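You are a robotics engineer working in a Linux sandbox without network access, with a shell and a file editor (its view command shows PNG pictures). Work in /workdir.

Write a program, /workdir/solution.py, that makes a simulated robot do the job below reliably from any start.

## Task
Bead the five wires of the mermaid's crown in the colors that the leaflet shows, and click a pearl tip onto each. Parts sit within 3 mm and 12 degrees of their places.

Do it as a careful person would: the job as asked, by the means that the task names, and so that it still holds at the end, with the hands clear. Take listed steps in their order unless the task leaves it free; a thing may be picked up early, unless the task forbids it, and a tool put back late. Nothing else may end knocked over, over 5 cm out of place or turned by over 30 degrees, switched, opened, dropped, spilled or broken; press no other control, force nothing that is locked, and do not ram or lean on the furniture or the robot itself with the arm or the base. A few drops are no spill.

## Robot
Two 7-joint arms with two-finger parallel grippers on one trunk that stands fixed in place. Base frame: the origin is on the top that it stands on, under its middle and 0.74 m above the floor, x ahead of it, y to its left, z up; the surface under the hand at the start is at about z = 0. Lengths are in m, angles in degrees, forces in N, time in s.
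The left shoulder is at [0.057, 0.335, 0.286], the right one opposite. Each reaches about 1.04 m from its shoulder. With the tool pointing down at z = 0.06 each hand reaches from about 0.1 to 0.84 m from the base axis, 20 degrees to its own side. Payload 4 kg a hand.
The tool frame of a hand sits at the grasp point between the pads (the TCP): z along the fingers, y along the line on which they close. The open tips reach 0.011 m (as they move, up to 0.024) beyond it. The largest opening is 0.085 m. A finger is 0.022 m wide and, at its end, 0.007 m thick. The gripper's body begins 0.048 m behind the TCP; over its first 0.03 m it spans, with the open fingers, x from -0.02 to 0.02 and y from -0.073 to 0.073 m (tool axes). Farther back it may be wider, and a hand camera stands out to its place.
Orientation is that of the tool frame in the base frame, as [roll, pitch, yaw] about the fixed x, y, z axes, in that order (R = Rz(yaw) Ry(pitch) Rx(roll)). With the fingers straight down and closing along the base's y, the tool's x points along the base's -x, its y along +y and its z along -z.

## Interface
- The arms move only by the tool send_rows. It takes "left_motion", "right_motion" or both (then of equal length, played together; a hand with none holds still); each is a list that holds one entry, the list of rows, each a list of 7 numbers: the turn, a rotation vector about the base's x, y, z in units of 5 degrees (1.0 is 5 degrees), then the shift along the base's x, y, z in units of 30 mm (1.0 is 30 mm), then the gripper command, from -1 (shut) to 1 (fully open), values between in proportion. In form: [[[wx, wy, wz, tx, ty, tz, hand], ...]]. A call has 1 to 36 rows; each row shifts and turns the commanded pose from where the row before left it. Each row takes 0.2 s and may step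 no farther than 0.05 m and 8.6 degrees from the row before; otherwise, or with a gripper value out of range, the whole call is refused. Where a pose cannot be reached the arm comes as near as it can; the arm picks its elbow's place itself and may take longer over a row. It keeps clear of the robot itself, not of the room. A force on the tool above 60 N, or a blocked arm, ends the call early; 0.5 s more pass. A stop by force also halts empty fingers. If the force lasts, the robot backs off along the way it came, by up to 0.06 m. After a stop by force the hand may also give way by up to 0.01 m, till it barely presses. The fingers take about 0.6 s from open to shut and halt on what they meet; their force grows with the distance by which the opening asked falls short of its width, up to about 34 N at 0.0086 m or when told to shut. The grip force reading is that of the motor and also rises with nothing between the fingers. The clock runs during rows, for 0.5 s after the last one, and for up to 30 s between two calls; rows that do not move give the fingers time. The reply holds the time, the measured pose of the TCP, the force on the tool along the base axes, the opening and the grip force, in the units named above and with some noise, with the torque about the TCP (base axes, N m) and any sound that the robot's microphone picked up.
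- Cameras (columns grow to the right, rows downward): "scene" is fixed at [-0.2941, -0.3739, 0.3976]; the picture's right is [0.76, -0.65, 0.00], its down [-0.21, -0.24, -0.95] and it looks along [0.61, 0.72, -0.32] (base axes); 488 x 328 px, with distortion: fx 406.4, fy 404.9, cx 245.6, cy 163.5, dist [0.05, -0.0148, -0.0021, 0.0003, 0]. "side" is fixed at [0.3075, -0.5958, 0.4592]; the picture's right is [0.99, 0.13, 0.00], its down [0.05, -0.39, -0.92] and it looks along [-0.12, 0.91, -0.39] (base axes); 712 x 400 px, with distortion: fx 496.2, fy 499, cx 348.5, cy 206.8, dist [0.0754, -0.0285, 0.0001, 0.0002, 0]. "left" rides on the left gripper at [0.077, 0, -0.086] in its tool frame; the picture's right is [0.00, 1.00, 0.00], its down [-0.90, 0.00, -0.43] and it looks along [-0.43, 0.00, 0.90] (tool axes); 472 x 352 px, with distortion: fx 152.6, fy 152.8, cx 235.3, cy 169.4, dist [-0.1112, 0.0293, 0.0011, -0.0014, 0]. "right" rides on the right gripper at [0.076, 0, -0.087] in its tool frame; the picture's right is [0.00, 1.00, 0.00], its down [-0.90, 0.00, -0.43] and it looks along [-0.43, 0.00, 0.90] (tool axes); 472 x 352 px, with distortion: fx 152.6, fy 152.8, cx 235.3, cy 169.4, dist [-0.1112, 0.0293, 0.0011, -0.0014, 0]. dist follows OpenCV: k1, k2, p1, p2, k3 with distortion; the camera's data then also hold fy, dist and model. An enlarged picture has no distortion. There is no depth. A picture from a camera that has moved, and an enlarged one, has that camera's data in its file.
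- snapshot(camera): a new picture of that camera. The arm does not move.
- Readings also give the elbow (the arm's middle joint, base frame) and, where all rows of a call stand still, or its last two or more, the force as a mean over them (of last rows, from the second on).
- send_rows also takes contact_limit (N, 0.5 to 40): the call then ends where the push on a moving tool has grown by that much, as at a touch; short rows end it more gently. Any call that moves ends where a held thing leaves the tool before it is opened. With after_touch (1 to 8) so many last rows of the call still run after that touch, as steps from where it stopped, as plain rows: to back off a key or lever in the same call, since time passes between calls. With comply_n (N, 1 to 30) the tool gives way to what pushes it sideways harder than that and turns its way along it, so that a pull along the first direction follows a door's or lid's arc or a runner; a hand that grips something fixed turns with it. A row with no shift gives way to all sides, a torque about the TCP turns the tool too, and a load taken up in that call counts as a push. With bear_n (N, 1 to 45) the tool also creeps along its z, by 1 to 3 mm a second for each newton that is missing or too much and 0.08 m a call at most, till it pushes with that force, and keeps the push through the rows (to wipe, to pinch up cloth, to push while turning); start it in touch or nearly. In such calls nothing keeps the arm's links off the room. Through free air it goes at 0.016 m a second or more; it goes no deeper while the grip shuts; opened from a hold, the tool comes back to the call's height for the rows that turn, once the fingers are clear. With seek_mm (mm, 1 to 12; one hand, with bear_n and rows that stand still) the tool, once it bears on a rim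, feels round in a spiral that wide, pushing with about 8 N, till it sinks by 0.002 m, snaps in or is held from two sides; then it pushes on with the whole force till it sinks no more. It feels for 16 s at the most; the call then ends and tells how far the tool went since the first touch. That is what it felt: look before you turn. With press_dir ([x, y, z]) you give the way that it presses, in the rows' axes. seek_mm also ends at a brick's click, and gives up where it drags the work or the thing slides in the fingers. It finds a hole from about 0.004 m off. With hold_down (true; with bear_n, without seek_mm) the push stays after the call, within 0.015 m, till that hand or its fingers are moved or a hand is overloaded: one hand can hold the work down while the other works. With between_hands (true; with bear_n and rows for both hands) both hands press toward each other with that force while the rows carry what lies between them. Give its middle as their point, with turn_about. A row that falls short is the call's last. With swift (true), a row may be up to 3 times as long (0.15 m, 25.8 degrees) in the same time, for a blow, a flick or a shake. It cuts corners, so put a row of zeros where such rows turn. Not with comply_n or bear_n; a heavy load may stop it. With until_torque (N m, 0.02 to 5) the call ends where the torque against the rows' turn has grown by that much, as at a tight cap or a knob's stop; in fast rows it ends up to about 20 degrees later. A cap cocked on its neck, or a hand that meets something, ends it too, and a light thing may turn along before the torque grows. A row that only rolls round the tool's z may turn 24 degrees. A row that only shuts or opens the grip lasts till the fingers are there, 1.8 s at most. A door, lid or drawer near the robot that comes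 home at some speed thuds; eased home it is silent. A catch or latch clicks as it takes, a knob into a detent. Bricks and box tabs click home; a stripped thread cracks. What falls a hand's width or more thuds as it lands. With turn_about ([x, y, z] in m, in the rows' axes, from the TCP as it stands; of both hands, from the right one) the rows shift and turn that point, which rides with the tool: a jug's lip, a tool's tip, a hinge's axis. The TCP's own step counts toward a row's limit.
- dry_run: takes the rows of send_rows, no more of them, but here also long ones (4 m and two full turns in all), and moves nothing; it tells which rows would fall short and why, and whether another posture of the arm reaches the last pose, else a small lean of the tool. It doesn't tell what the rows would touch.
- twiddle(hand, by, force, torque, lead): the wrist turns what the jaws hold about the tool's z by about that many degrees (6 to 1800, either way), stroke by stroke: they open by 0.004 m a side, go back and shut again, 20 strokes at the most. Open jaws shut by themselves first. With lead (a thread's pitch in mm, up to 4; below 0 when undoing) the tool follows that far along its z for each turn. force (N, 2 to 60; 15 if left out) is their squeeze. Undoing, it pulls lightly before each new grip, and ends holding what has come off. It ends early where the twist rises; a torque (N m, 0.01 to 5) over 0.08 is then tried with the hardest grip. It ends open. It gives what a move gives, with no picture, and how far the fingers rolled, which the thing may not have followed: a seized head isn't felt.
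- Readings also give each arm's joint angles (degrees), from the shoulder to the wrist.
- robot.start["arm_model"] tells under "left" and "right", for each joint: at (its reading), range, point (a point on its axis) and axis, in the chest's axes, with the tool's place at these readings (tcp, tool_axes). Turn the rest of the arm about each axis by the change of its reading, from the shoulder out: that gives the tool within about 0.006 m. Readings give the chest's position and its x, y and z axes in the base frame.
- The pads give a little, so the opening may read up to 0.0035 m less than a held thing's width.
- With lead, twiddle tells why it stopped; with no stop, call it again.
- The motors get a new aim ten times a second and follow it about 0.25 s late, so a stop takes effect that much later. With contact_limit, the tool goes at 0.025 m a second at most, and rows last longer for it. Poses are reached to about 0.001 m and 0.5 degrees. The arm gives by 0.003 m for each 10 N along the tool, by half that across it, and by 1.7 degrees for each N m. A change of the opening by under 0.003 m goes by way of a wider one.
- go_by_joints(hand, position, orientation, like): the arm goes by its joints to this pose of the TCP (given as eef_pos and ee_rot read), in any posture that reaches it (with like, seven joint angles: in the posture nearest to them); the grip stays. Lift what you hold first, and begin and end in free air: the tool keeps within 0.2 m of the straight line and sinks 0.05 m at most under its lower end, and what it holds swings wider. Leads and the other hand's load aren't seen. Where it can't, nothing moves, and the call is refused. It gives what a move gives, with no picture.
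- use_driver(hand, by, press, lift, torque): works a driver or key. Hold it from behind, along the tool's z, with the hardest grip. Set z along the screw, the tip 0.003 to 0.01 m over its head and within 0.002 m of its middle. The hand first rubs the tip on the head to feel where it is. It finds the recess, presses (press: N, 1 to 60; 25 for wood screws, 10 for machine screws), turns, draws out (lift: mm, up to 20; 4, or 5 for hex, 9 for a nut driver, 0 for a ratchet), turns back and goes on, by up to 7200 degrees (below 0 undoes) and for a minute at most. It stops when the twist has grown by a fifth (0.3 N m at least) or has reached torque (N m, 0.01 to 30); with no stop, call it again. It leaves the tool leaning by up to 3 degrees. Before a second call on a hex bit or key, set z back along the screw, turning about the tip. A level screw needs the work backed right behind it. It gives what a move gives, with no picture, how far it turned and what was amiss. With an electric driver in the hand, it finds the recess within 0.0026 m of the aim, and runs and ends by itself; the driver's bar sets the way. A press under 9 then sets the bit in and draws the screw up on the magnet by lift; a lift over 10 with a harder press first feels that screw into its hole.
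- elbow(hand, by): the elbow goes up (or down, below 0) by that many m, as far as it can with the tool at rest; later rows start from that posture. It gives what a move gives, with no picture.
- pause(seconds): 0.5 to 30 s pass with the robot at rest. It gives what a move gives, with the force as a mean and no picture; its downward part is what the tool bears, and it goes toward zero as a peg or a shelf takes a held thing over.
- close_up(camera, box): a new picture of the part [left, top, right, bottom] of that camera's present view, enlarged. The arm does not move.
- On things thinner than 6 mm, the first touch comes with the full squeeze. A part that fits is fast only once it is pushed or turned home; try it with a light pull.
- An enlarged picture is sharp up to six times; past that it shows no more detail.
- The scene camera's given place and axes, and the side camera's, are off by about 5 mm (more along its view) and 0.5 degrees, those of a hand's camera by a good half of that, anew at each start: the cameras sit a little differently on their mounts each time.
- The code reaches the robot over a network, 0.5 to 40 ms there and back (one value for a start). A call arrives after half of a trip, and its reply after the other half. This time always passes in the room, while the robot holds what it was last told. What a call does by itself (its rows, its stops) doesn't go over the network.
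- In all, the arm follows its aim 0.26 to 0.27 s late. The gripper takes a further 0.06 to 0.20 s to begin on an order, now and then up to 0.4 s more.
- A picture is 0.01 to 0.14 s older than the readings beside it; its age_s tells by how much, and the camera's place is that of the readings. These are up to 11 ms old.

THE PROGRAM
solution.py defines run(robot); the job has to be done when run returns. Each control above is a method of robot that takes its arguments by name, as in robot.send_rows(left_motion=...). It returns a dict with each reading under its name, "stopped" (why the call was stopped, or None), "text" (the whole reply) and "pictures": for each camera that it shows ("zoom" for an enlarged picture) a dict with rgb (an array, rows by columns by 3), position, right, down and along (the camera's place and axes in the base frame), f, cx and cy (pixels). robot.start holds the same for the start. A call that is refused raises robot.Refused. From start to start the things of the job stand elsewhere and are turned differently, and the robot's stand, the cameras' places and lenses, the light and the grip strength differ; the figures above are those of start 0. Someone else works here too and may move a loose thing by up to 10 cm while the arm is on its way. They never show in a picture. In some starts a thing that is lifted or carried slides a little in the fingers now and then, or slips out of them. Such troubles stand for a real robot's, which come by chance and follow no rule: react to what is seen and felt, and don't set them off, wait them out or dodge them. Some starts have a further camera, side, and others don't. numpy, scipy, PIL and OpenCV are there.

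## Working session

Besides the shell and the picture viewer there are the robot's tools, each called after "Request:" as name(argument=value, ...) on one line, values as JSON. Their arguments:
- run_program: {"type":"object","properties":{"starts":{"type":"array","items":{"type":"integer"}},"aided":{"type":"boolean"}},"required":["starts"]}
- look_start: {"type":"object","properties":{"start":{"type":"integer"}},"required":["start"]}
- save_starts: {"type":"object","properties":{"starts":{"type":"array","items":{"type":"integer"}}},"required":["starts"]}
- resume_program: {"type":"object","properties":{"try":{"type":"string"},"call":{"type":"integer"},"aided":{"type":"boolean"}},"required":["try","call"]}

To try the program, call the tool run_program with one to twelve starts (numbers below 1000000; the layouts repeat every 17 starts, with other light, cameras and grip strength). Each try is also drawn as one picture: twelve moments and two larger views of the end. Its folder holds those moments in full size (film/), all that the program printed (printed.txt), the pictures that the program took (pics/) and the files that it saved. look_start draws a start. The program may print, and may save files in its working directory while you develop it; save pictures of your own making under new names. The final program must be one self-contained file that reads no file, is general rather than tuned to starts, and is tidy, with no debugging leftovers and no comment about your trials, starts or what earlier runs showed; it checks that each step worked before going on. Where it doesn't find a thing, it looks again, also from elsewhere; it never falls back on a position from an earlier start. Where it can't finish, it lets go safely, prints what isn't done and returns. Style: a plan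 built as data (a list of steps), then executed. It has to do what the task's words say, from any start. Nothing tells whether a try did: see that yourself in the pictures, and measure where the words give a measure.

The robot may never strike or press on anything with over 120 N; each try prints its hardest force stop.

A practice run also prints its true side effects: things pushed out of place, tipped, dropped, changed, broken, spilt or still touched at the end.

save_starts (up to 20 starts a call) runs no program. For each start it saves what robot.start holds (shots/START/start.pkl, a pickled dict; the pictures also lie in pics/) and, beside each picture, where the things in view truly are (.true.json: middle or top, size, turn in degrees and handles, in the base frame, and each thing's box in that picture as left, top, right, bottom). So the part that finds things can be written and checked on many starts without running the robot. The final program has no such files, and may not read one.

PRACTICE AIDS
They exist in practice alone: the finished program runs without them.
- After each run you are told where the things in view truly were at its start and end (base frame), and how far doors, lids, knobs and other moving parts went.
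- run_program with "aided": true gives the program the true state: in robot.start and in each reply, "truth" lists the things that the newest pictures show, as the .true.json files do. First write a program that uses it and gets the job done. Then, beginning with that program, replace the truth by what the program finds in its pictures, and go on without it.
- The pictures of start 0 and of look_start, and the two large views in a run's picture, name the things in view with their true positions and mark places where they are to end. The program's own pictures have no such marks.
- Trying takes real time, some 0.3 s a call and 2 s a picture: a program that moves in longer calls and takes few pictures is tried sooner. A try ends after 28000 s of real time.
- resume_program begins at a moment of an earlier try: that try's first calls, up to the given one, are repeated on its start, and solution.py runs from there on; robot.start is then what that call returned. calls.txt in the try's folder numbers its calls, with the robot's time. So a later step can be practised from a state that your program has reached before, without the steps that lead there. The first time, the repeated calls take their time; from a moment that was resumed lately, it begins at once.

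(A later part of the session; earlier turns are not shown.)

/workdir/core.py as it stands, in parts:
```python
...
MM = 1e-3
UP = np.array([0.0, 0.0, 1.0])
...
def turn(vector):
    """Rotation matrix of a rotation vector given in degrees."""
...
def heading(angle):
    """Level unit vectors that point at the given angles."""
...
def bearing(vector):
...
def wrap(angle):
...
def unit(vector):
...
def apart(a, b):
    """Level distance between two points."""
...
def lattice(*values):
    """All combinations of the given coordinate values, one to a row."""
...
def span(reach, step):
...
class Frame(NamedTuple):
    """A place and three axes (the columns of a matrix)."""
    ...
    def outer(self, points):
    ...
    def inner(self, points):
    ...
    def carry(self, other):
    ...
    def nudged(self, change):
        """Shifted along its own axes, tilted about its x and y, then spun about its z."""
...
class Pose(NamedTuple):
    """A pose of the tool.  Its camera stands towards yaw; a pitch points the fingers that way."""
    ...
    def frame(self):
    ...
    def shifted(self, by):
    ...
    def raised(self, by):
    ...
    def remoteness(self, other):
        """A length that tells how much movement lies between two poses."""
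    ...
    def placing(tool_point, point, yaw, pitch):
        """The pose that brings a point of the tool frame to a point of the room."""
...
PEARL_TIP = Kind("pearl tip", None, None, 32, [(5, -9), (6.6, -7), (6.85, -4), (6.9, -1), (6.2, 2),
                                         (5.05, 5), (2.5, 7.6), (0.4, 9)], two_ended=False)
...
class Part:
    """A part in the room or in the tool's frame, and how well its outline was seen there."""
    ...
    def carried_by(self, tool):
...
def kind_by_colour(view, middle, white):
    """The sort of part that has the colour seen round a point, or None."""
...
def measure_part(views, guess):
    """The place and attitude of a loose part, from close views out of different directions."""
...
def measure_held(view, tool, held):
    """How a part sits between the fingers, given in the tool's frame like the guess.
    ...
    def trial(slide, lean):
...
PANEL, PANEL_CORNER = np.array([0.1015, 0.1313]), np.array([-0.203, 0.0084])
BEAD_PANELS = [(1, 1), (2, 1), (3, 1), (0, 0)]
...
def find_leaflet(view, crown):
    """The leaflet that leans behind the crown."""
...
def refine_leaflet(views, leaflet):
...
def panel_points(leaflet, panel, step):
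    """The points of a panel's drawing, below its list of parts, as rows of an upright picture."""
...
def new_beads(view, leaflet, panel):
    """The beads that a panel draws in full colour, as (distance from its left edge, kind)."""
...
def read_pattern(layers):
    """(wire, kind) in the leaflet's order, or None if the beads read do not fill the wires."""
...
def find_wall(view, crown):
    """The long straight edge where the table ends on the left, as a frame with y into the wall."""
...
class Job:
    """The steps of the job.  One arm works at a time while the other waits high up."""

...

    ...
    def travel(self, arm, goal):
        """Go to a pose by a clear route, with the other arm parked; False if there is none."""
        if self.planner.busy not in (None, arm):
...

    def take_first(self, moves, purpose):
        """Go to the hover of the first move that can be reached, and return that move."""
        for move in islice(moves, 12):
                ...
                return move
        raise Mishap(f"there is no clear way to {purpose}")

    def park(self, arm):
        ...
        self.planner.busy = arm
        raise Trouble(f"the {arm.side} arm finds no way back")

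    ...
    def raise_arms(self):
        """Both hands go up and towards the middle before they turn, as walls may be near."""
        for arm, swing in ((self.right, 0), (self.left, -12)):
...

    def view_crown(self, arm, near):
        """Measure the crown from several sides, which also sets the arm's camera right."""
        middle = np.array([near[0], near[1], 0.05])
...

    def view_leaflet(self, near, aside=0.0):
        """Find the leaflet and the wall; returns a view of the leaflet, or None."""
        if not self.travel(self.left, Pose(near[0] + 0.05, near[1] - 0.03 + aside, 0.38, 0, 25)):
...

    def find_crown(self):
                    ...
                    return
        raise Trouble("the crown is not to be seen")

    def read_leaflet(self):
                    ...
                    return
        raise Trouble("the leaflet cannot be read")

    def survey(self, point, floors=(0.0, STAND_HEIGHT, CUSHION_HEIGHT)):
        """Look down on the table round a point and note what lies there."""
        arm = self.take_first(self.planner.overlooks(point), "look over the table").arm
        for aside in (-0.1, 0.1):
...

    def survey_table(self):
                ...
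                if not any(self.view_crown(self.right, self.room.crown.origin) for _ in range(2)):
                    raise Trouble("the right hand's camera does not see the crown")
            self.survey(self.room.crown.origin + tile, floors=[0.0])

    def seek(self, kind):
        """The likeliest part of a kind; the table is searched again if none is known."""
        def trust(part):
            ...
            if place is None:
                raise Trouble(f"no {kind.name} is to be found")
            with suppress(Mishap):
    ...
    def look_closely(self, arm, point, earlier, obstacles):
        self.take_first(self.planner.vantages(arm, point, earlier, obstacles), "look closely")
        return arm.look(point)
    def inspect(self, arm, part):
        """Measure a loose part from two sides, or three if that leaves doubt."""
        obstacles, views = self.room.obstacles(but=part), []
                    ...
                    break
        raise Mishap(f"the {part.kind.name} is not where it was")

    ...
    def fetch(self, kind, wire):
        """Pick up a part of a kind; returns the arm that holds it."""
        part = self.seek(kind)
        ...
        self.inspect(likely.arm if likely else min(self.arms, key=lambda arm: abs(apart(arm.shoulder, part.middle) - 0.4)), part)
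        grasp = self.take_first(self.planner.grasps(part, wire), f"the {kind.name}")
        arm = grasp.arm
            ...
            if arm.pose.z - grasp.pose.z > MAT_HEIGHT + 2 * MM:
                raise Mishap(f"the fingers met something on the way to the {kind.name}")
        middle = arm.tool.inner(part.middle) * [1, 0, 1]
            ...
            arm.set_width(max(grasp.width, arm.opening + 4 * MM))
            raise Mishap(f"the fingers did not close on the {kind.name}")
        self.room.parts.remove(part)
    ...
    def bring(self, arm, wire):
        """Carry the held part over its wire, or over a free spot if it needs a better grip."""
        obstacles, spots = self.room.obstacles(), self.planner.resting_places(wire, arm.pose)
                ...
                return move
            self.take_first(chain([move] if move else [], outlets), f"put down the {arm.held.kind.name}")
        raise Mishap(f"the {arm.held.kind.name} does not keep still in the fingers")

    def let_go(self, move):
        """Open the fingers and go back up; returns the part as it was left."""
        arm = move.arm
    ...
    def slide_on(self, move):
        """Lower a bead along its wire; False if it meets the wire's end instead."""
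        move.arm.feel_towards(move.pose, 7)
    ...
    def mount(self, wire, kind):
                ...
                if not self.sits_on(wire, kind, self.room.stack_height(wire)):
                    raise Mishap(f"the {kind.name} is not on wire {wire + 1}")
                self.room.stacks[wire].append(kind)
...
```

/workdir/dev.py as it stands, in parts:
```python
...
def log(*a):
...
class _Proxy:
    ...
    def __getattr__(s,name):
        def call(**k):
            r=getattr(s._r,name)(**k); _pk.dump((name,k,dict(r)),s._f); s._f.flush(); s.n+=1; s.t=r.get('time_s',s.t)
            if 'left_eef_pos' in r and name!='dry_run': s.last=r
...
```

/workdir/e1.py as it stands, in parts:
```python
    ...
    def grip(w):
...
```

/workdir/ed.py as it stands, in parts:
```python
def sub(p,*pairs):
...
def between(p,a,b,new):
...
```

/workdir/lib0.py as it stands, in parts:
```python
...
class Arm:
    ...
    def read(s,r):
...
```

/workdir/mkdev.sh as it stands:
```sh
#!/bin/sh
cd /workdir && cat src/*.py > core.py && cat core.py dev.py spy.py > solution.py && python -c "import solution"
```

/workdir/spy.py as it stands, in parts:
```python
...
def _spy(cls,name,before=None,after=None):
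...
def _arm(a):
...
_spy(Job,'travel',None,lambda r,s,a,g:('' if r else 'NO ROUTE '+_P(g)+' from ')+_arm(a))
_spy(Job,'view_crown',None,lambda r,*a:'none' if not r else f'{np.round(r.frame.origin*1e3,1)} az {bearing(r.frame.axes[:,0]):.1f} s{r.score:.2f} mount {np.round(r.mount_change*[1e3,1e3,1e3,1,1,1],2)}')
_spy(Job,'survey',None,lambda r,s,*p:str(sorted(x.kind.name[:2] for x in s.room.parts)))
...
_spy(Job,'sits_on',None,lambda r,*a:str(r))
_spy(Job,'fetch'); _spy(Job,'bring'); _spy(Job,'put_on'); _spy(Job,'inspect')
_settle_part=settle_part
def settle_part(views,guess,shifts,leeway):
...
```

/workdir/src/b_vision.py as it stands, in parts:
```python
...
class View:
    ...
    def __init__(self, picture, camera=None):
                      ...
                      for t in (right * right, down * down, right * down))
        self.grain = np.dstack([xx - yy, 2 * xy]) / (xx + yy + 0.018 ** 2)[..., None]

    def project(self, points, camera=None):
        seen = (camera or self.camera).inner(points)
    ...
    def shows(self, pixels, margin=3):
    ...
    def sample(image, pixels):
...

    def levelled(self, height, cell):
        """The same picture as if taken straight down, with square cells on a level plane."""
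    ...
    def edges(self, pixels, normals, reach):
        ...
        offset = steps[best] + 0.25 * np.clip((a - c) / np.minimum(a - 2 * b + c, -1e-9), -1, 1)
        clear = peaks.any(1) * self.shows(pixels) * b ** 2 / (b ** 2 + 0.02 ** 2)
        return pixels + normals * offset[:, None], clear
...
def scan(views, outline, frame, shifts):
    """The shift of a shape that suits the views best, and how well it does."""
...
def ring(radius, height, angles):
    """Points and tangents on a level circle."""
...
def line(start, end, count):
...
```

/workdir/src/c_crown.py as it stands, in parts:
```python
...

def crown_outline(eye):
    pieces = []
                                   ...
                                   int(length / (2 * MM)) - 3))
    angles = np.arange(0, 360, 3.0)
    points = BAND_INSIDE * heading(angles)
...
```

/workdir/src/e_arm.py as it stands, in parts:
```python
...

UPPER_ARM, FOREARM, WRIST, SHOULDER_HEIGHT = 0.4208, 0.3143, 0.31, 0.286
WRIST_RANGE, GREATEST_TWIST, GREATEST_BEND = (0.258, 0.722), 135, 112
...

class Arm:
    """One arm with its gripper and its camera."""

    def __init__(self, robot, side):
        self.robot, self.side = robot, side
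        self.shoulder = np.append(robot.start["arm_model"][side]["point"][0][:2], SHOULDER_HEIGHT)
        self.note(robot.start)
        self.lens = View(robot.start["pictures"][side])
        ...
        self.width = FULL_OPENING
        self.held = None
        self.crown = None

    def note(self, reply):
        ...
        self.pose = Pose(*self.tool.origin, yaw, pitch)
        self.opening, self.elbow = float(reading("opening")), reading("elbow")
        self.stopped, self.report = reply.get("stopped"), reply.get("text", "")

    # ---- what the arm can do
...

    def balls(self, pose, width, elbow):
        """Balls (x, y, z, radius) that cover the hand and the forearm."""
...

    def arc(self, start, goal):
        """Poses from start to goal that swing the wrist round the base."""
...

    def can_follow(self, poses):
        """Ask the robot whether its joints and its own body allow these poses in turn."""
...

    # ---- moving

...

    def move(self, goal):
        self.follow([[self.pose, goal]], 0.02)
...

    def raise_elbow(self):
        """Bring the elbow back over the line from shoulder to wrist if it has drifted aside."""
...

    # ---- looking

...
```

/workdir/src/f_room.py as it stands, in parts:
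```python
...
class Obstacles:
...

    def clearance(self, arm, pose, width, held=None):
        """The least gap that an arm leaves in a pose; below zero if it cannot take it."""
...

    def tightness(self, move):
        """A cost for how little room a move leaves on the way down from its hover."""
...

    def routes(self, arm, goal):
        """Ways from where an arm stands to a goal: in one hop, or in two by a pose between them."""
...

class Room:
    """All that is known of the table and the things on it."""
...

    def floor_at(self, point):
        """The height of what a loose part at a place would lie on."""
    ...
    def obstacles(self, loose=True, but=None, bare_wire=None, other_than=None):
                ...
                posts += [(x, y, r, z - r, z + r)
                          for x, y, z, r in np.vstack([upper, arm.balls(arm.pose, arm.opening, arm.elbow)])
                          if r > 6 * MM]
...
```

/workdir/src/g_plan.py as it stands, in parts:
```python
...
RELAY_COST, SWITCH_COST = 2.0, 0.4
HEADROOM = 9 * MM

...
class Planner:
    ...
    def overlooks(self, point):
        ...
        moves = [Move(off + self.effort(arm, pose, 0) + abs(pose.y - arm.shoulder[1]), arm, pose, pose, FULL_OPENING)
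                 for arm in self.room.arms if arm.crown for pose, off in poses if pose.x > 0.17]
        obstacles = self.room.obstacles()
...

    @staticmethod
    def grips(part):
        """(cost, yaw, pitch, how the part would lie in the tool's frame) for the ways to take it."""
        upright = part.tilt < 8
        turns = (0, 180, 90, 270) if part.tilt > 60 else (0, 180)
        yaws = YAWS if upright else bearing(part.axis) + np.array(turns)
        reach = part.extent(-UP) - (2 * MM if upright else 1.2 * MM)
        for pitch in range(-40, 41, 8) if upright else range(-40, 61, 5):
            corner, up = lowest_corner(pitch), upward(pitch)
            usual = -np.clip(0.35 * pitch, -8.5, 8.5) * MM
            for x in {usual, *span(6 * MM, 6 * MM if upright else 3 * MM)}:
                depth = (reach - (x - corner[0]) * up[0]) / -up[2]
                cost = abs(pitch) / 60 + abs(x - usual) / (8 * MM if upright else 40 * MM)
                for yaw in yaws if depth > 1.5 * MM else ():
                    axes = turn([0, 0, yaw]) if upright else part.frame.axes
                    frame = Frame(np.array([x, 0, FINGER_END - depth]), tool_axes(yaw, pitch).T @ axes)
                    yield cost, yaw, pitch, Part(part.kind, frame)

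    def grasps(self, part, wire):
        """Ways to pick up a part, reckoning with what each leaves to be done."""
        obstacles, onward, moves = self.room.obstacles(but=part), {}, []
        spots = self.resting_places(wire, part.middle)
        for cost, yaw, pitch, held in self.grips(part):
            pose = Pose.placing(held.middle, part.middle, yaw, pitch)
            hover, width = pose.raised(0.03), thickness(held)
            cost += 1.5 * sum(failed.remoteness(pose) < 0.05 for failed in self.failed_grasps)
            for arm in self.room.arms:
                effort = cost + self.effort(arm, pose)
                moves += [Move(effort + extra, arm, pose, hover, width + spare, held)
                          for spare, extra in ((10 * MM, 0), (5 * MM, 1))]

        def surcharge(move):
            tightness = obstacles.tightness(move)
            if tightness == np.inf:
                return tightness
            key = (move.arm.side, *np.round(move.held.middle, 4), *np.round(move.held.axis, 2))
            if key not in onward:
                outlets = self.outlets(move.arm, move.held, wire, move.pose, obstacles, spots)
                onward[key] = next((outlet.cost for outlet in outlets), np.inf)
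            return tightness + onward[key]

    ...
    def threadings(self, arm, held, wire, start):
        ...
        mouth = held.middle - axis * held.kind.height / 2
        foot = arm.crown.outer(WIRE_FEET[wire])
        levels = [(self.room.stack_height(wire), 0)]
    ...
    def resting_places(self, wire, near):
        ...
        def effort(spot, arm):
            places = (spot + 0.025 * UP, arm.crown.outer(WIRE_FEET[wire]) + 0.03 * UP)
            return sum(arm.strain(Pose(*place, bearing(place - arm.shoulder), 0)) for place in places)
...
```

View /workdir/v/a.png

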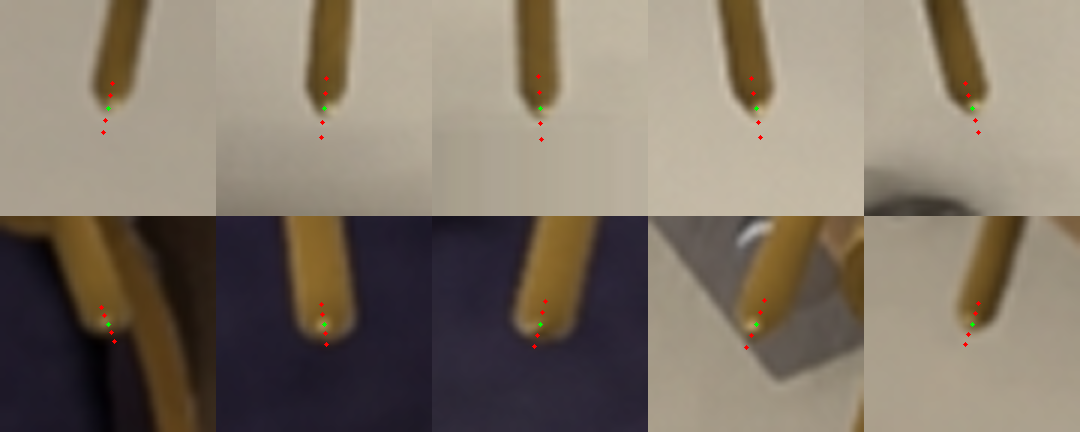

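```bash
cd /workdir && cp -r src src_v1 && python - <<'EOF'
from ed import *
# ---- vision
sub('b_vision.py','''        self.grain = np.dstack([xx - yy, 2 * xy]) / (xx + yy + 0.018 ** 2)[..., None]
''','''        self.grain = np.dstack([xx - yy, 2 * xy]) / (xx + yy + 0.018 ** 2)[..., None]
        self.open = np.pad(np.ones(np.array(light.shape) - 6, np.float32), 3)
''','''    def levelled(''','''    def cover(self, balls):
        """Disregard what lies behind some balls (x, y, z, radius)."""
        sizes = self.focal[0] * balls[:, 3] / self.camera.inner(balls[:, :3])[:, 2]
        for (column, row), size in zip(self.project(balls[:, :3]), sizes):
            cv2.circle(self.open, (int(column), int(row)), int(size) + 3, 0, -1)
        self.grain *= self.open[..., None]

    def levelled(''',
'clear = peaks.any(1) * self.shows(pixels) * b','clear = peaks.any(1) * self.sample(self.open, pixels[None])[0] * b')
between('c_crown.py','def crown_outline','    angles = np.arange(0, 360, 3.0)','''def wire_outline(eye, length, stack):
    """A wire that stands at the origin: its collar or its topmost part, and what is bare of it."""
    away, covered = bearing(-eye), sum(kind.height for kind in stack)
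    if stack:
        middle = (covered - stack[-1].height / 2) * UP
        points, tangents = stack[-1].outline(eye - middle)
        pieces = [(points[:64:3] + middle, tangents[:64:3])]
    else:
        pieces = [ring(COLLAR_RADIUS, 0, away + np.r_[-100:-25:10, 30:101:10])]
    if covered < length:
        end, across = (length - MM) * UP, heading(away + 90)
        axes = np.array([across, unit(np.cross(end - eye, across)), UP])
        points, tangents = ring(WIRE_RADIUS, 0, np.arange(15, 170, 25.0))
        pieces.append((end + points @ axes, tangents @ axes))
        if hypot(*eye[:2]) > 0.15 * (eye[2] - length):
            pieces += [line(side + (covered + 3 * MM) * UP, side + end, int((length - covered) / (2 * MM)))
                       for side in (WIRE_RADIUS * across, -WIRE_RADIUS * across)]
    return joined(pieces)


def crown_outline(eye, stacks=((),) * len(WIRE_FEET)):
    pieces = []
    for foot, length, stack in zip(WIRE_FEET, WIRE_LENGTHS, stacks):
        points, tangents = wire_outline(eye - foot, length, stack)
        pieces.append((points + foot, tangents))
''')
s=open('src/c_crown.py').read().rstrip('\n')+'''


def track_crown(view, crown, stacks):
    """The crown as it stands now, for it can turn and has some play on its stand; None if unclear."""
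    outline = partial(crown_outline, stacks=stacks)
    shifts = lattice(span(1.5 * MM, 0.5 * MM), span(1.5 * MM, 0.5 * MM), [0.0])
    trials = []
    for yaw in span(24, 0.75):
        axes = crown.axes @ turn([0, 0, yaw])
        shift, score = scan([view], outline, Frame(crown.origin, axes), shifts)
        trials.append((score - 0.001 * abs(yaw), Frame(crown.origin + shift, axes)))
    found = fit([view], outline, max(trials, key=lambda trial: trial[0])[1], [MM, MM, 0, 0, 0, 1], (3, 2, 2))
    points = found.frame.outer(outline(found.frame.inner(view.camera.origin))[0])
    shown = view.sample(view.open, view.project(points)[None]).mean()
    return found.frame if shown > 0.15 and found.score > 0.4 * shown else None
'''
open('src/c_crown.py','w').write(s)

# ---- arm
sub('e_arm.py','''class Arm:
    """One arm''','''class Linkage:
    """The joints of an arm and where they put its tool."""

    def __init__(self, model):
        chest = SHOULDER_HEIGHT * UP
        self.known, self.limits = np.array(model["at"]), np.array(model["range"])
        self.points, self.axes = model["point"] + chest, unit(np.array(model["axis"]))
        self.tool = Frame(model["tcp"] + chest, np.array(model["tool_axes"]).T)

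    def place(self, joints):
        """The tool's frame, a point on the axis of each joint, and these axes."""
        moved, points, axes = Frame(np.zeros(3), np.eye(3)), [], []
        for point, axis, angle in zip(self.points, self.axes, joints - self.known):
            points.append(moved.outer(point))
            axes.append(moved.axes @ axis)
            rotation = turn(axis * angle)
            moved = moved.carry(Frame(point - rotation @ point, rotation))
        return moved.carry(self.tool), np.array(points), np.array(axes)

    def elbow(self, joints):
        return self.place(joints)[1][3]

    def allows(self, joints):
        spare = np.minimum(joints - self.limits[:, 0], self.limits[:, 1] - joints)
        return np.all(spare > [12, 3, 12, 1, 12, 1, 12])

    def approach(self, joints, goal):
        """The least change of the joints that brings the tool to a nearby frame, as rows do."""
        for _ in range(2):
            tool, points, axes = self.place(joints)
            slopes = np.hstack([np.cross(axes, tool.origin - points), axes])
            error = np.append(goal.origin - tool.origin, cv2.Rodrigues(goal.axes @ tool.axes.T)[0])
            joints = joints + np.degrees(slopes @ np.linalg.solve(slopes.T @ slopes + 1e-5 * np.eye(6), error))
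        return joints

    def posture(self, upper_arm, forearm, goal):
        """The joints for these links in an upright plane, with the wrist turned least."""
        swing = bearing(upper_arm + forearm)
        first, second = (degrees(atan2(link @ heading(swing), link[2])) for link in (upper_arm, forearm))
        joints = np.array([swing * self.axes[0, 2], first, 0, (second - first) % 360, 0, 0, 0])
        straight, _, axes = self.place(joints)
        basis = np.column_stack([np.cross(axes[5], axes[4]), axes[5], axes[4]])
        rest = basis.T @ goal.axes @ straight.axes.T @ basis
        side = 1 if rest[0, 2] >= 0 else -1
        joints[4:] = np.degrees([atan2(side * rest[1, 2], side * rest[0, 2]),
                                 side * np.arccos(np.clip(rest[2, 2], -1, 1)),
                                 atan2(side * rest[2, 1], -side * rest[2, 0]) * np.sign(axes[6] @ axes[4])])
        return self.approach(joints, goal)


class Arm:
    """One arm''',
'''        self.shoulder = np.append(robot.start["arm_model"][side]["point"][0][:2], SHOULDER_HEIGHT)
''','''        self.linkage = Linkage(robot.start["arm_model"][side])
        self.shoulder = np.append(self.linkage.points[0, :2], SHOULDER_HEIGHT)
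''','''        self.held = None
        self.crown = None
''','''        self.calibrated = False
        self.held = self.grip = None
''','''        self.opening, self.elbow = float(reading("opening")), reading("elbow")
''','''        self.opening, self.elbow = float(reading("opening")), reading("elbow")
        self.joints = reading("joint angles")
''')
between('e_arm.py','    def balls(','    def arc(','''    def posture(self, pose):
        elbow = self.elbow_for(pose)
        return self.linkage.posture(elbow - self.shoulder, self.wrist(pose) - elbow, pose.frame)

    def rehearse(self, joints, legs):
        """The joints row by row along some legs, or None if they would whirl or reach a limit."""
        course = [joints]
        for pose in self.paced(legs, 0.02, 4):
            course.append(self.linkage.approach(course[-1], pose.frame))
            if abs(course[-1] - course[-2]).max() > 12 or not self.linkage.allows(course[-1]):
                return None
        return course

    @staticmethod
    def balls(tool, elbow, width):
        """Balls (x, y, z, radius) that cover the hand and the forearm."""
        hand = hand_balls(round(width, 3))
        forearm = np.linspace([*tool.outer([0, 0, -WRIST]), 0.05], [*elbow, ELBOW_RADIUS], 5)[1:]
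        return np.vstack([np.column_stack([tool.outer(hand[:, :3]), hand[:, 3]]), forearm])

''')
between('e_arm.py','    def can_follow','    # ---- moving','''    def can_follow(self, legs):
        """Ask the robot whether its joints and its own body allow these legs."""
        poses = [pose for leg in legs for pose in leg]
        picked = [poses[round(i)] for i in np.linspace(0, len(poses) - 1, min(len(poses), 30))]
        return "fall short" not in self.robot.dry_run(**self.motion(self.rows(picked)))["text"]

''')
between('e_arm.py','    @staticmethod\n    def paced','    def move(','''    @staticmethod
    def paced(legs, pace, turning=7.5):
        """Poses one row apart along some legs, with a gentle start and end to each."""
        poses = []
        for leg in map(np.array, legs):
            leg[:, 3] = np.unwrap(leg[:, 3], period=360)
            steps = np.diff(leg, axis=0)
            length = np.cumsum(np.append(0, np.maximum(np.linalg.norm(steps[:, :3], axis=1) / pace,
                                                       np.linalg.norm(steps[:, 3:], axis=1) / turning)))
            if length[-1] > 0.01:
                shares = np.r_[0.4, np.ones(int(length[-1] + 0.2)), 0.4] if length[-1] > 0.5 else np.ones(1)
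                marks = np.cumsum(shares) / shares.sum() * length[-1]
                poses += [Pose(*values) for values in zip(*(np.interp(marks, length, c) for c in leg.T))]
        return poses

    def command(self, control, **arguments):
        """Use a control that moves the arm; False if it was stopped."""
        self.note(control(**arguments))
        if self.grip and abs(self.opening - self.grip) > 2.5 * MM:
            self.grip = None
            raise Mishap(f"the {self.held.kind.name} has slipped from the fingertips")
        return not self.stopped

    def send(self, rows, **options):
        return all(self.command(self.robot.send_rows, **self.motion(rows[first:first + 36]), **options)
                   for first in range(0, len(rows), 36))

    def follow(self, legs, pace=0.045):
        """Go along the legs and come to rest."""
        poses = self.paced(legs, min(pace, 0.03) if self.held else pace)
        if not self.send(self.rows(poses + [legs[-1][-1]] * 3)):
            raise Mishap(f"the {self.side} arm was stopped: {self.stopped}")

    def swing_to(self, pose):
        """Go by the joints to a pose in free air, which also sets the posture right."""
        joints = self.posture(pose)
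        stages = np.linspace(self.joints, joints, 2 + int(abs(joints - self.joints)[:6].max() / 70))[1:]
        for like, tool in zip(stages, [self.linkage.place(stage)[0] for stage in stages[:-1]] + [pose.frame]):
            angles = Rotation.from_matrix(tool.axes).as_euler("xyz", degrees=True)
            if not self.command(self.robot.go_by_joints, hand=self.side, position=tool.origin.tolist(),
                                orientation=angles.tolist(), like=like.tolist()):
                raise Mishap(f"the {self.side} arm was stopped: {self.stopped}")

''')
between('e_arm.py','    def raise_elbow','    # ---- looking','')
sub('e_arm.py','UPPER_ARM, FOREARM, WRIST, SHOULDER_HEIGHT = 0.4208, 0.3143, 0.31, 0.286','UPPER_ARM, FOREARM, WRIST, SHOULDER_HEIGHT, ELBOW_RADIUS = 0.4208, 0.3143, 0.31, 0.286, 0.07')
s=open('src/e_arm.py').read().rstrip('\n')+'''

    def own_bulk(self):
        """Balls that cover what the camera sees of the hand and of a held part."""
        balls = hand_balls(round(self.opening, 3))
        balls = balls[balls[:, 2] > -70 * MM]
        if self.held:
            balls = np.vstack([balls, [*self.held.middle, 10 * MM]])
        return np.column_stack([self.tool.outer(balls[:, :3]), balls[:, 3]])
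'''
open('src/e_arm.py','w').write(s)

# ---- room
between('f_room.py','    def clearance','    def tightness','''    def room_for(self, tool, elbow, width, held):
        """The least gap that a forearm, its hand and a held part leave."""
        balls = Arm.balls(tool, elbow, width)
        if held:
            balls = np.vstack([balls, [*tool.outer(held.middle), 10 * MM]])
        bulk = balls[balls[:, 3] > 12 * MM]
        return min(np.min(self.gaps(balls[:, :3]) - balls[:, 3]),
                   np.min(bulk[:, 2] - bulk[:, 3]) - MAT_HEIGHT)

    def clearance(self, arm, pose, width, held=None):
        """The least gap that an arm leaves in a pose; below zero if it cannot take it."""
        elbow = arm.elbow_for(pose)
        return -1.0 if elbow is None else self.room_for(pose.frame, elbow, width, held)

''')
between('f_room.py','    def routes','class Room','''    def joints_after(self, arm, joints, legs, drift=np.inf):
        """The joints at the end of some legs; None if the elbow would stray or meet something."""
        course = arm.rehearse(joints, legs)
        if course is None:
            return None
        elbows = np.array([arm.linkage.elbow(joints) for joints in course[::2] + course[-1:]])
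        gaps, proper = self.gaps(elbows), arm.elbow_for(legs[-1][-1])
        if gaps.min() < min(ELBOW_RADIUS, gaps[0] - 2 * MM) or np.linalg.norm(elbows[-1] - proper) > drift:
            return None
        return course[-1]

    def lofts(self, arm, pose):
        """Poses in free air over or near a pose."""
        for height, out in product((0.15, 0.23, 0.33), (0, -0.08, 0.08)):
            top = pose.shifted(out * heading(arm.polar(pose)[1]))._replace(z=max(pose.z, height))
            if self.clearance(arm, top, max(arm.opening, arm.width), arm.held) > 0.015:
                yield top

    def leap(self, arm, goal):
        """The legs up into free air and the legs down to a goal, with a clear swing between them."""
        ups = [(legs, joints) for top in self.lofts(arm, arm.pose) for legs in self.hops(arm, arm.pose, top)[:1]
               if (joints := self.joints_after(arm, arm.joints, legs)) is not None]
        if arm.pose.z > 0.14:
            ups.insert(0, (None, arm.joints))
        for top in self.lofts(arm, goal):
            posture = arm.posture(top)
            for down in self.hops(arm, top, goal)[:1] if arm.linkage.allows(posture) else ():
                if self.joints_after(arm, posture, down, 0.1) is None:
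                    continue
                for up, joints in ups:
                    course = np.linspace(joints, posture, 3 + int(abs(posture - joints).max() / 4))
                    gaps = [self.room_for(tool, points[3], max(arm.opening, arm.width), arm.held)
                            for tool, points, _ in map(arm.linkage.place, course)]
                    if min(gaps) > min(0.012, gaps[0] - 2 * MM):
                        return up, down
        return None


''')
sub('f_room.py','arm.balls(arm.pose, arm.opening, arm.elbow)','arm.balls(arm.tool, arm.elbow, arm.opening)')

# ---- planner
sub('g_plan.py','for arm in self.room.arms if arm.crown for','for arm in self.room.arms if arm.calibrated for',
'foot = arm.crown.outer(WIRE_FEET[wire])','foot = self.room.crown.outer(WIRE_FEET[wire])',
'arm.crown.outer(WIRE_FEET[wire]) + 0.03 * UP','self.room.crown.outer(WIRE_FEET[wire]) + 0.03 * UP',
'HEADROOM = 9 * MM','HEADROOM = 18 * MM')
EOF
cat > src/h_job.py <<'EOF'


# ---------------------------------------------------------------- doing the job

LOOKOUTS = [Pose(0.3, y, 0.4, 0, 0) for y in (0.08, 0.28, -0.12)]
CROWN_VIEWS = [(0, 0, 0.15), (-80, 15, 0.13), (-80, -10, 0.09), (0, -20, 0.09), (0, 30, 0.09),
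               (80, 0, 0.09), (80, 20, 0.15)]
TILES = lattice([0.19, -0.19], [0.17, -0.02, -0.21], [0.0])[:, [1, 0, 2]]
PROBES = np.array([(0, 0), (0, 0), (-1.6, 0), (1.6, 0), (0, 1.6), (0, -1.6), (3, 0), (-3, 0)]) * MM


class Job:
    """The steps of the job.  One arm works at a time while the other waits high up."""

    def __init__(self, robot):
        self.arms = self.left, self.right = Arm(robot, "left"), Arm(robot, "right")
        self.room = Room(self.arms)
        self.planner = Planner(self.room)
        self.pattern, self.doubts, self.last_place = [], [], None

    @property
    def holder(self):
        return next((arm for arm in self.arms if arm.held), None)

    # ---- getting about

    def travel(self, arm, goal):
        """Go to a pose by a clear route, with the other arm parked; False if there is none."""
        if self.planner.busy not in (None, arm):
            self.park(self.planner.busy)
        self.planner.busy = arm
        obstacles = self.room.obstacles(other_than=arm)
        for legs in obstacles.hops(arm, arm.pose, goal)[:2]:
            if obstacles.joints_after(arm, arm.joints, legs, 0.07) is not None and arm.can_follow(legs):
                arm.follow(legs)
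                return True
        up, down = obstacles.leap(arm, goal) or (None, None)
        if down is None:
            return False
        if up:
            arm.follow(up)
        try:
            arm.swing_to(down[0][0])
        except arm.robot.Refused:
            return False
        if not arm.can_follow(down):
            return False
        arm.follow(down)
        return True

    def take_first(self, moves, purpose):
        """Go to the hover of the first move that can be reached, and return that move."""
        for move in islice(moves, 12):
            if not move.arm.held:
                move.arm.width = move.width
            if self.travel(move.arm, move.hover):
                return move
        raise Mishap(f"there is no clear way to {purpose}")

    def park(self, arm):
        self.planner.busy = arm
        for swing in (-12, -25) if arm is self.left else (0, 12):
            if self.travel(arm, Pose(*(arm.shoulder + 0.36 * heading(swing))[:2], 0.66, swing, 45)):
                self.planner.busy = None
                return
        raise Mishap(f"the {arm.side} arm finds no way back")

    def raise_arms(self):
        """Both hands go up and towards the middle before they turn, as walls may be near."""
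        for arm, swing in ((self.right, 0), (self.left, -12)):
            arm.follow([[arm.pose, arm.pose._replace(z=max(arm.pose.z, 0.4))]])
            twist = np.clip(arm.polar(arm.pose)[2], -150, 150)
            arm.swing_to(Pose(*(arm.shoulder + 0.34 * heading(swing))[:2], 0.4, swing + twist, 0))
        self.park(self.right)

    def withdraw(self):
        """Put down whatever is still held and take the hands well away."""
        if self.holder:
            self.put_aside(self.holder)
        if self.planner.busy:
            self.park(self.planner.busy)

    # ---- finding things

    def calibrate(self, arm, near):
        """Measure the crown from several sides, which also sets the arm's camera right."""
        middle = np.array([near[0], near[1], 0.05])
        between_pads = np.array([0, 0, 17 * MM])
        sight, views = unit(between_pads - arm.mount.origin), []
        for twist, pitch, far in CROWN_VIEWS:
            pose = Pose.placing(between_pads + far * sight, middle, bearing(middle - arm.shoulder) + twist, pitch)
            if arm.strain(pose) < np.inf and self.travel(arm, pose):
                views.append(arm.look(middle, (0.13 + far) / 0.06))
        found = measure_crown(views, middle) if len(views) > 2 else None
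        if found and found.score > 0.6:
            self.room.crown = found.frame
            arm.mount, arm.calibrated = arm.mount.nudged(found.mount_change), True
        return arm.calibrated

    def find_crown(self):
        views = []
        for lookout in LOOKOUTS:
            if self.travel(self.left, lookout):
                views.append(self.left.look_wide())
                near = spot_crown(views)
                if near is not None:
                    self.room.wall = find_wall(views[-1], near) or self.room.wall
                    self.room.leaflet = find_leaflet(views[-1], near).frame
                    if self.calibrate(self.left, near):
                        return
        raise Mishap("the crown is not to be seen")

    def view_leaflet(self, aside):
        """Find the leaflet and the wall; returns a view of the leaflet, or None."""
        crown = self.room.crown.origin
        if not self.travel(self.left, Pose(crown[0] + 0.05, crown[1] - 0.03 + aside, 0.38, 0, 25)):
            return None
        wide = self.left.look_wide()
        self.room.wall = find_wall(wide, crown) or self.room.wall
        found = find_leaflet(wide, crown)
        close = self.left.look(found.frame.outer([0, PANEL[1], 0]), 2.0)
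        found = refine_leaflet([wide, close], found.frame)
        if found.score < 0.4:
            return None
        self.room.leaflet = found.frame
        return close

    def read_leaflet(self):
        for aside in (0.0, -0.05, 0.05):
            view = self.view_leaflet(aside)
            if view:
                leaflet = self.room.leaflet
                views = [self.left.look(panel_points(leaflet, panel, 0.01).mean((0, 1)), 4.0) if aside else view
                         for panel in BEAD_PANELS]
                self.pattern = read_pattern([new_beads(view, leaflet, panel)
                                             for view, panel in zip(views, BEAD_PANELS)])
                if self.pattern:
                    return
        raise Mishap("the leaflet cannot be read")

    def survey(self, point, floors=(0.0, STAND_HEIGHT, CUSHION_HEIGHT)):
        """Look down on the table round a point and note what lies there."""
        arm = self.take_first(self.planner.overlooks(point), "look over the table").arm
        for aside in (-0.1, 0.1):
            self.room.take_in(arm.look(np.array([point[0], point[1] + aside, 0]), 4.5), arm.white, floors)

    def survey_table(self):
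        for tile in TILES:
            if tile[1] < 0 and not (self.right.calibrated or self.calibrate(self.right, self.room.crown.origin)):
                raise Mishap("the right hand's camera does not see the crown")
            self.survey(self.room.crown.origin + tile, floors=[0.0])

    def seek(self, kind):
        """The likeliest part of a kind; the table is searched again if none is known."""
        def doubts(part):
            return sum(apart(part.middle, place) < 0.012 for place in self.doubts)

        def trust(part):
            arm = self.planner.busy
            return part.score - 0.2 * doubts(part) - (0.4 * apart(part.middle, arm.shoulder) if arm else 0)

        shifts = [(0, 0, 0), (0.08, 0.09, 0), (-0.07, -0.09, 0)]
        places = (self.room.crown.origin + shift + tile for shift in shifts for tile in TILES)
        while not (known := [part for part in self.room.parts if part.kind is kind and doubts(part) < 4]):
            place = next(places, None)
            if place is None:
                raise Trouble(f"no {kind.name} is to be found")
            with suppress(Mishap):
                self.survey(place)
        return max(known, key=trust)

    def look_closely(self, arm, point, earlier, obstacles):
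        self.take_first(self.planner.vantages(arm, point, earlier, obstacles), "look closely")
        return arm.look(point)

    def inspect(self, arm, part):
        """Measure a loose part from two sides, or three if that leaves doubt."""
        obstacles, views = self.room.obstacles(but=part), []
        for enough in (np.inf, 0.55, 0.42):
            views.append(self.look_closely(arm, part.middle, views, obstacles))
            if len(views) > 1:
                found = measure_part(views, part)
                coloured = [kind_by_colour(view, found.middle, arm.white) is part.kind for view in views]
                if found.score > enough and any(coloured):
                    part.frame = found.frame
                    return
                if found.score < 0.3:
                    break
        raise Mishap(f"the {part.kind.name} is not where it was")

    def check_hold(self, arm):
        found = measure_held(arm.look(arm.tool.outer(arm.held.middle)), arm.tool, arm.held)
        if found.score < 0.33:
            raise Mishap(f"the {found.kind.name} does not show between the fingertips")
        arm.held = found

    def check_crown(self, arm, point):
        view = arm.look(point, 3.0)
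        view.cover(arm.own_bulk())
        self.room.crown = track_crown(view, self.room.crown, self.room.stacks) or self.room.crown

    def sits_on(self, wire, kind):
        """Whether a part is seen on a wire, right on top of those that were there before."""
        arm, views = self.planner.busy, []
        shifts = lattice(span(1.5 * MM, 0.5 * MM), span(1.5 * MM, 0.5 * MM), span(1.5 * MM, 0.5 * MM))
        while len(views) < 3:
            middle = self.room.on_wire(wire, self.room.stack_height(wire) + kind.height / 2)
            if views or apart(arm.pose, middle) > 0.03:
                self.take_first(self.planner.vantages(arm, middle, views, self.room.obstacles(bare_wire=wire)),
                                "look at the wire")
                self.check_crown(arm, middle)
                middle = self.room.on_wire(wire, self.room.stack_height(wire) + kind.height / 2)
            views.append(arm.look(middle))
            found = settle_part(views[-1:], Part(kind, Frame(middle, np.eye(3))), shifts, [0.5 * MM] * 3 + [3, 3, 10])
            if found.score > 0.42 and kind_by_colour(views[-1], found.middle, arm.white) is kind:
                return True
        return False

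    # ---- handling parts

    def fetch(self, kind, wire):
        """Pick up a part of a kind; returns the arm that holds it."""
        part = self.seek(kind)
        self.last_place = part.middle
        self.doubts.append(part.middle)
        likely = next(self.planner.grasps(part, wire), None)
        handy = min(self.arms, key=lambda arm: abs(apart(arm.shoulder, part.middle) - 0.4))
        self.inspect(likely.arm if likely else handy, part)
        grasp = self.take_first(self.planner.grasps(part, wire), f"the {kind.name}")
        arm = grasp.arm
        self.planner.failed_grasps.append(grasp.pose)
        arm.settle(grasp.hover)
        if arm.feel_towards(grasp.pose, 4):
            arm.move(arm.pose.raised(MM))
            if arm.pose.z - grasp.pose.z > MAT_HEIGHT + 2 * MM:
                raise Mishap(f"the fingers met something on the way to the {kind.name}")
        middle = arm.tool.inner(part.middle) * [1, 0, 1]
        arm.set_width(0)
        if abs(arm.opening - thickness(grasp.held)) > 3 * MM:
            arm.set_width(max(grasp.width, arm.opening + 4 * MM))
            raise Mishap(f"the fingers did not close on the {kind.name}")
        self.room.parts.remove(part)
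        arm.held, arm.grip = Part(kind, Frame(middle, grasp.held.frame.axes)), arm.opening
        arm.move(grasp.hover)
        self.doubts.pop()
        self.planner.failed_grasps.pop()
        return arm

    def bring(self, arm, wire):
        """Carry the held part over its wire, or over a free spot if it needs a better grip."""
        spots = self.planner.resting_places(wire, arm.pose)
        for _ in range(5):
            self.check_hold(arm)
            end = self.room.on_wire(wire, WIRE_LENGTHS[wire])
            if np.linalg.norm(arm.tool.outer(arm.held.middle) - end) < HEADROOM + 0.025:
                self.check_crown(arm, end)
            outlets = self.planner.outlets(arm, arm.held, wire, arm.pose, self.room.obstacles(), spots)
            move = next(outlets, None)
            if move and arm.pose.remoteness(move.hover) < 0.016:
                return move
            self.take_first(chain([move] if move else [], outlets), f"put down the {arm.held.kind.name}")
        raise Mishap(f"the {arm.held.kind.name} does not keep still in the fingers")

    def let_go(self, move):
        """Open the fingers and go back up; returns the part as it was left."""
        arm = move.arm
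        part, arm.held, arm.grip = arm.held.carried_by(arm.tool), None, None
        self.last_place = part.middle
        arm.set_width(move.width)
        arm.move(arm.pose._replace(z=max(move.hover.z - 8 * MM, arm.pose.z + 0.03)))
        return part

    def set_down(self, move):
        arm = move.arm
        arm.settle(move.hover)
        if not arm.feel_towards(move.pose.raised(8 * MM), 3, 4 * MM):
            arm.feel_towards(move.pose.raised(-2 * MM), 3, 1.2 * MM)
        part = self.let_go(move)
        self.room.parts.append(replace(part, score=2.0) if part.tilt > 30
                               else Part(part.kind, Frame(part.middle, np.eye(3)), 2.0))

    def put_aside(self, arm):
        """Empty the hand just over a free spot, also if the part is wedged higher up in it."""
        spots = self.planner.resting_places(len(WIRE_FEET) // 2, arm.pose)
        moves = self.planner.set_downs(arm, arm.held, arm.pose, spots)
        self.set_down(self.take_first(cheapest_first(moves, self.room.obstacles().tightness), "a free spot"))

    @staticmethod
    def slide_on(move):
        """Lower a bead along its wire; False if it meets the wire's end instead."""
        move.arm.feel_towards(move.pose, 6)
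        return move.arm.pose.z < move.hover.z - HEADROOM - 7 * MM

    @staticmethod
    def click_on(move):
        """Press a pearl tip onto its wire; True if it clicks or goes all the way home."""
        arm = move.arm
        for force in (14, 24):
            arm.feel_towards(move.pose.raised(-18 * MM), force, 1.5 * MM)
            if "snap" in arm.report:
                return True
            if not arm.stopped or arm.pose.z > move.pose.z + WIRE_END - 1.5 * MM:
                return False
        return abs(arm.pose.z - move.pose.z) < 2 * MM

    def put_on(self, move, probe):
        """Put the held part on its wire, a little to one side if asked; False if it does not go on."""
        arm = move.arm
        aside = turn([0, 0, move.pose.yaw]) @ [*probe, 0]
        go_on = self.click_on if arm.held.kind is PEARL_TIP else self.slide_on
        arm.settle(move.hover.shifted(aside).raised(7 * MM - HEADROOM))
        try:
            if not go_on(move._replace(pose=move.pose.shifted(aside))):
                arm.move(arm.pose._replace(z=move.hover.z))
                return False
        except Mishap as mishap:
            print(f"On the wire, {mishap}.")
        self.let_go(move)
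        return True

    def deliver(self, wire, kind):
        """Get a part to its wire, by way of the table if it needs another grip or the other hand."""
        for _ in range(4):
            arm = self.holder or self.fetch(kind, wire)
            for probe in PROBES:
                move = self.bring(arm, wire)
                if not move.onto_wire:
                    self.set_down(move)
                    break
                if self.put_on(move, probe):
                    return
            else:
                raise Mishap(f"the {kind.name} does not go onto wire {wire + 1}")
        raise Mishap(f"the {kind.name} is not to be had in a good grip")

    def mount(self, wire, kind):
        """Put a part on a wire, unless an earlier attempt has left it there after all."""
        left_there = self.last_place is not None and apart(self.last_place, self.room.on_wire(wire, 0)) < 0.02
        if not (left_there and self.sits_on(wire, kind)):
            self.deliver(wire, kind)
            if not self.sits_on(wire, kind):
                raise Mishap(f"the {kind.name} is not on wire {wire + 1}")
        self.room.stacks[wire].append(kind)
        self.last_place = None

    def recover(self):
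        """After a mishap: get the fingers clear and empty, and see anew what lies where."""
        arm, place = self.planner.busy, self.last_place
        if arm and arm.held:
            place = self.last_place = arm.tool.outer(arm.held.middle)
        if arm and arm.pose.z < 0.12:
            arm.move(arm.pose.raised(0.025))
        if self.holder:
            self.put_aside(self.holder)
            self.survey(self.last_place)
            self.last_place = place
        if place is not None:
            self.survey(place)
EOF
cat > src/i_run.py <<'EOF'


# ---------------------------------------------------------------- the plan

ATTEMPTS = 8


class Step(NamedTuple):
    """A method of the job, and the wire and the kind of part that it is about, if any."""
    action: str
    wire: int = None
    kind: Kind = None

    def __str__(self):
        words = self.action.replace("_", " ")
        return words if self.wire is None else f"{words} a {self.kind.name} on wire {self.wire + 1}"


PREPARATION = [Step("raise_arms"), Step("find_crown"), Step("read_leaflet"), Step("survey_table")]
ENDING = [Step("withdraw")]


def assembly(pattern):
    """The leaflet's beads, layer by layer, and then a pearl tip for each wire."""
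    tips = [(wire, PEARL_TIP) for wire in range(len(WIRE_FEET))]
    return [Step("mount", wire, kind) for wire, kind in pattern + tips]


def attempt(robot, job, step):
    """Do a step, trying again after mishaps; False if it cannot be done."""
    for _ in range(ATTEMPTS):
        try:
            getattr(job, step.action)(*(value for value in step[1:] if value is not None))
            return True
        except (Mishap, robot.Refused) as mishap:
            print(f"Mishap in '{step}': {mishap}.")
            with suppress(Mishap, robot.Refused):
                job.recover()
        except Trouble as trouble:
            print(f"Giving up '{step}': {trouble}.")
            break
    return False


def execute(robot, job, plan):
    """Do the steps in order, except those that build on a failed one; returns what is not done."""
    undone = []
    for step in plan:
        blocked = any(failed.wire in (None, step.wire) for failed in undone)
        if blocked or not attempt(robot, job, step):
            undone.append(step)
    return undone


def run(robot):
    job = Job(robot)
    undone = execute(robot, job, PREPARATION)
    undone += ["bead the crown"] if undone else execute(robot, job, assembly(job.pattern))
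    undone += execute(robot, job, ENDING)
    print("Not done: " + "; ".join(map(str, undone)) + "." if undone else "The crown is finished.")
EOF
python - <<'EOF'
import sys; sys.path.insert(0,'/workdir')
from ed import *
sub('f_room.py','''    def floor_at(''','''    def on_wire(self, wire, height):
        """The point of a wire at a height over its collar."""
        return self.crown.outer(WIRE_FEET[wire] + height * UP)

    def floor_at(''')
sub('g_plan.py','self.room.crown.outer(WIRE_FEET[wire]) + 0.03 * UP','self.room.on_wire(wire, 0.03)','self.room.crown.outer(WIRE_FEET[wire])','self.room.on_wire(wire, 0)')
s=open('/workdir/spy.py').read()
s=s.replace("""_spy(Job,'view_crown',None,lambda r,*a:'none' if not r else f'""","""_spy(None,'measure_crown',None,lambda r,*a:f'""")
s=s.replace("_spy(Job,'put_on')","""_spy(Job,'put_on',None,lambda r,s,m,p:f'{r} probe {p*1e3}'); _spy(Job,'put_aside',lambda *a:''); _spy(Job,'check_hold'); _spy(Job,'deliver')
_spy(Arm,'swing_to',None,lambda r,a,p:f'{_arm(a)} want {[int(x) for x in a.posture(p)]}')
_fit=fit
def fit(*a,**k):
    global _LF
    _LF=_fit(*a,**k); return _LF
def _tc(r,v,c,st):
    f=_LF.frame; pts=f.outer(crown_outline(f.inner(v.camera.origin),st)[0]); sh=v.sample(v.open,v.project(pts)[None]).mean()
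    return f"{'ok' if r else 'UNCLEAR'} {np.round(f.origin[:2]*1e3,1)} az {bearing(f.axes[:,0]):.1f} shown {sh:.2f} rel {_LF.score/sh:.2f} moved {np.round((f.origin-c.origin)[:2]*1e3,1)} {wrap(bearing(f.axes[:,0])-bearing(c.axes[:,0])):.1f}"
_spy(None,'track_crown',None,_tc)""")
open('/workdir/spy.py','w').write(s)
s=open('/workdir/dev.py').read()
s=s.replace("            r=getattr(s._r,name)(**k); _pk","""            try: r=getattr(s._r,name)(**k)
            except s.Refused as e: log(f'[{s.n}] REFUSED',name,str(e)[:250]); raise
            _pk""")
open('/workdir/dev.py','w').write(s)
EOF
cd /workdir; ./mkdev.sh; cat t_plan.py t_plan2.py
```

```text
from t_leaf import *
from truth import truth
import time,sys
store=pickle.load(open('v/leaf.pkl','rb'))
COL={'purp':(200,0,160),'teal':(180,160,0),'yell':(0,200,240),'pink':(160,80,255),'gree':(0,170,0),'pear':(255,255,255)}
def draw(room,k=700):
    im=np.full((int(.72*k),int(1.4*k),3),120,np.uint8); px=lambda p:(int((0.8-p[1])*k),int((0.7-p[0])*k))
    g=room.obstacles(loose=False).gaps(TABLE)
    for p,c,b,gg in zip(TABLE,room.coloured,room.bare,g):
        col=(0,0,200) if c else (60,60,60) if gg<0 else (170,190,170) if b else None
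        if col: cv2.circle(im,px(p),3,col,-1)
    for p in room.free_spots(): cv2.circle(im,px(p),2,(255,0,0),-1)
    for p in room.parts: cv2.circle(im,px(p.middle),6,COL[p.kind.name[:4]],-1); cv2.circle(im,px(p.middle),7,(0,0,0),1)
    return im
def build(s):
    V,A,C=views(f'runs/009_start{s}',{'left':mount(s)}); T=[v for v in V if 4<v.zoom<4.4 and v.pose.z>0.3 and abs(v.pose.pitch)<5]
    c,LF,W=store[s]; room=Room((A['left'],A['right'])); room.crown=Frame(c,turn([0,0,171])); room.leaflet=LF; room.wall=W
    for a in room.arms: a.crown=room.crown
    for v in T: room.take_in(v,A[v.side].white)
    return room
if __name__=='__main__':
    ims=[]; R={}
    for s in (0,1,3,4,5,6,7,9,14,15):
        t=time.time(); room=build(s); R[s]=(room.parts,room.coloured,room.bare)
        print(s,round(time.time()-t,1),{k:sum(p.kind.name[:4]==k for p in room.parts) for k in COL},len(room.free_spots()),room.coloured.sum(),round(min(p.score for p in room.parts),2))
        if s in (0,3,7,14): ims.append(draw(room))
    sheet(ims,2)
from t_plan import *
import core
K={k.name:k for k in BEADS+[PEARL_TIP]}
PAT=[(0,0),(1,1),(2,2),(3,1),(4,0),(1,2),(2,1),(3,2),(1,0),(2,2),(3,0),(2,3)]
PAT=[(w,BEADS[k]) for w,k in PAT]+[(w,PEARL_TIP) for w in range(5)]
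rng=np.random.default_rng(int(sys.argv[1]))
base={'A':build(0),'B':build(4),'3':build(3)}
def goto(room,a,pose):
    O=room.obstacles(); r=next(O.routes(a,pose),None)
    if not r: print('   noroute',a.side,np.round(a.pose,3),np.round(pose,3),np.round(a.polar(a.pose),2),np.round(a.polar(pose),2),[round(O.clearance(a,p,max(a.width,a.opening),a.held)*1e3,1) for p in (a.pose,a.pose.raised(.02),pose,pose.raised(.02))])
    a.pose=pose; a.opening=a.width; return bool(r)
for s in map(int,sys.argv[2:]) if len(sys.argv)>2 else range(17):
    room=base['3' if s==3 else 'B' if s in(4,5,7,13,14) else 'A']; room.stacks=[[] for _ in range(5)]; P=Planner(room)
    room.parts=[p for p in room.parts if p.kind.name[:2]=='gr']+[Part(K[t['name']],Frame(np.array(t['centre']),turn(t['tilt']*heading(rng.uniform(0,360))) if t['tilt']>8 else np.eye(3))) for t in truth(s) if t['name'] in K]
    out=[]; t0=time.time()
    for w,k in PAT:
        c=[p for p in room.parts if p.kind is k]
        if not c: room.stacks[w].append(k); continue
        part=c[0]; o=f'{k.name[:2]}'
        for it in range(4):
            g=next(P.grasps(part,w),None)
            if not g: o+=f'!NOGRASP{part.middle[:2]}'; room.parts.remove(part); break
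            a=g.arm; a.held=None; a.width=g.width
            if P.busy is not a: a.pose=Pose(0.4,0.26 if a.side=='left' else -0.33,0.66,0,45)
            P.busy=a; V=[]
            for n in range(2):
                m=next(P.vantages(a,part.middle,V,room.obstacles(but=part)),None)
                if not m: o+='!NOVANT'; break
                if not goto(room,a,m.pose): o+='!R1'
                v=Rb(); v.camera=m.pose.frame.carry(a.mount); V.append(v)
            if not goto(room,a,g.hover): o+='!R2'
            room.parts.remove(part); a.held=g.held
            m=next(P.outlets(a,g.held,w,g.hover,room.obstacles(),P.resting_places(w,g.hover)))
            if not goto(room,a,m.hover): o+='!R3'
            o+=f'{a.side[0].upper()}{g.pose.pitch:.0f}'+('' if m.onto_wire else f'>{m.pose.pitch:.0f}T{g.held.carried_by(m.pose.frame).tilt:.0f}>')+(f'({g.cost:.1f})' if g.cost>3 else '')
            a.held=None
            if m.onto_wire: break
            q=g.held.carried_by(m.pose.frame); part=Part(k,Frame(q.middle*[1,1,0]+UP*k.height/2,np.eye(3)) if q.tilt<30 else q.frame); room.parts.append(part)
        room.stacks[w].append(k); out.append(o)
    print(s,f'{time.time()-t0:.0f}s',' '.join(out),flush=True)
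```

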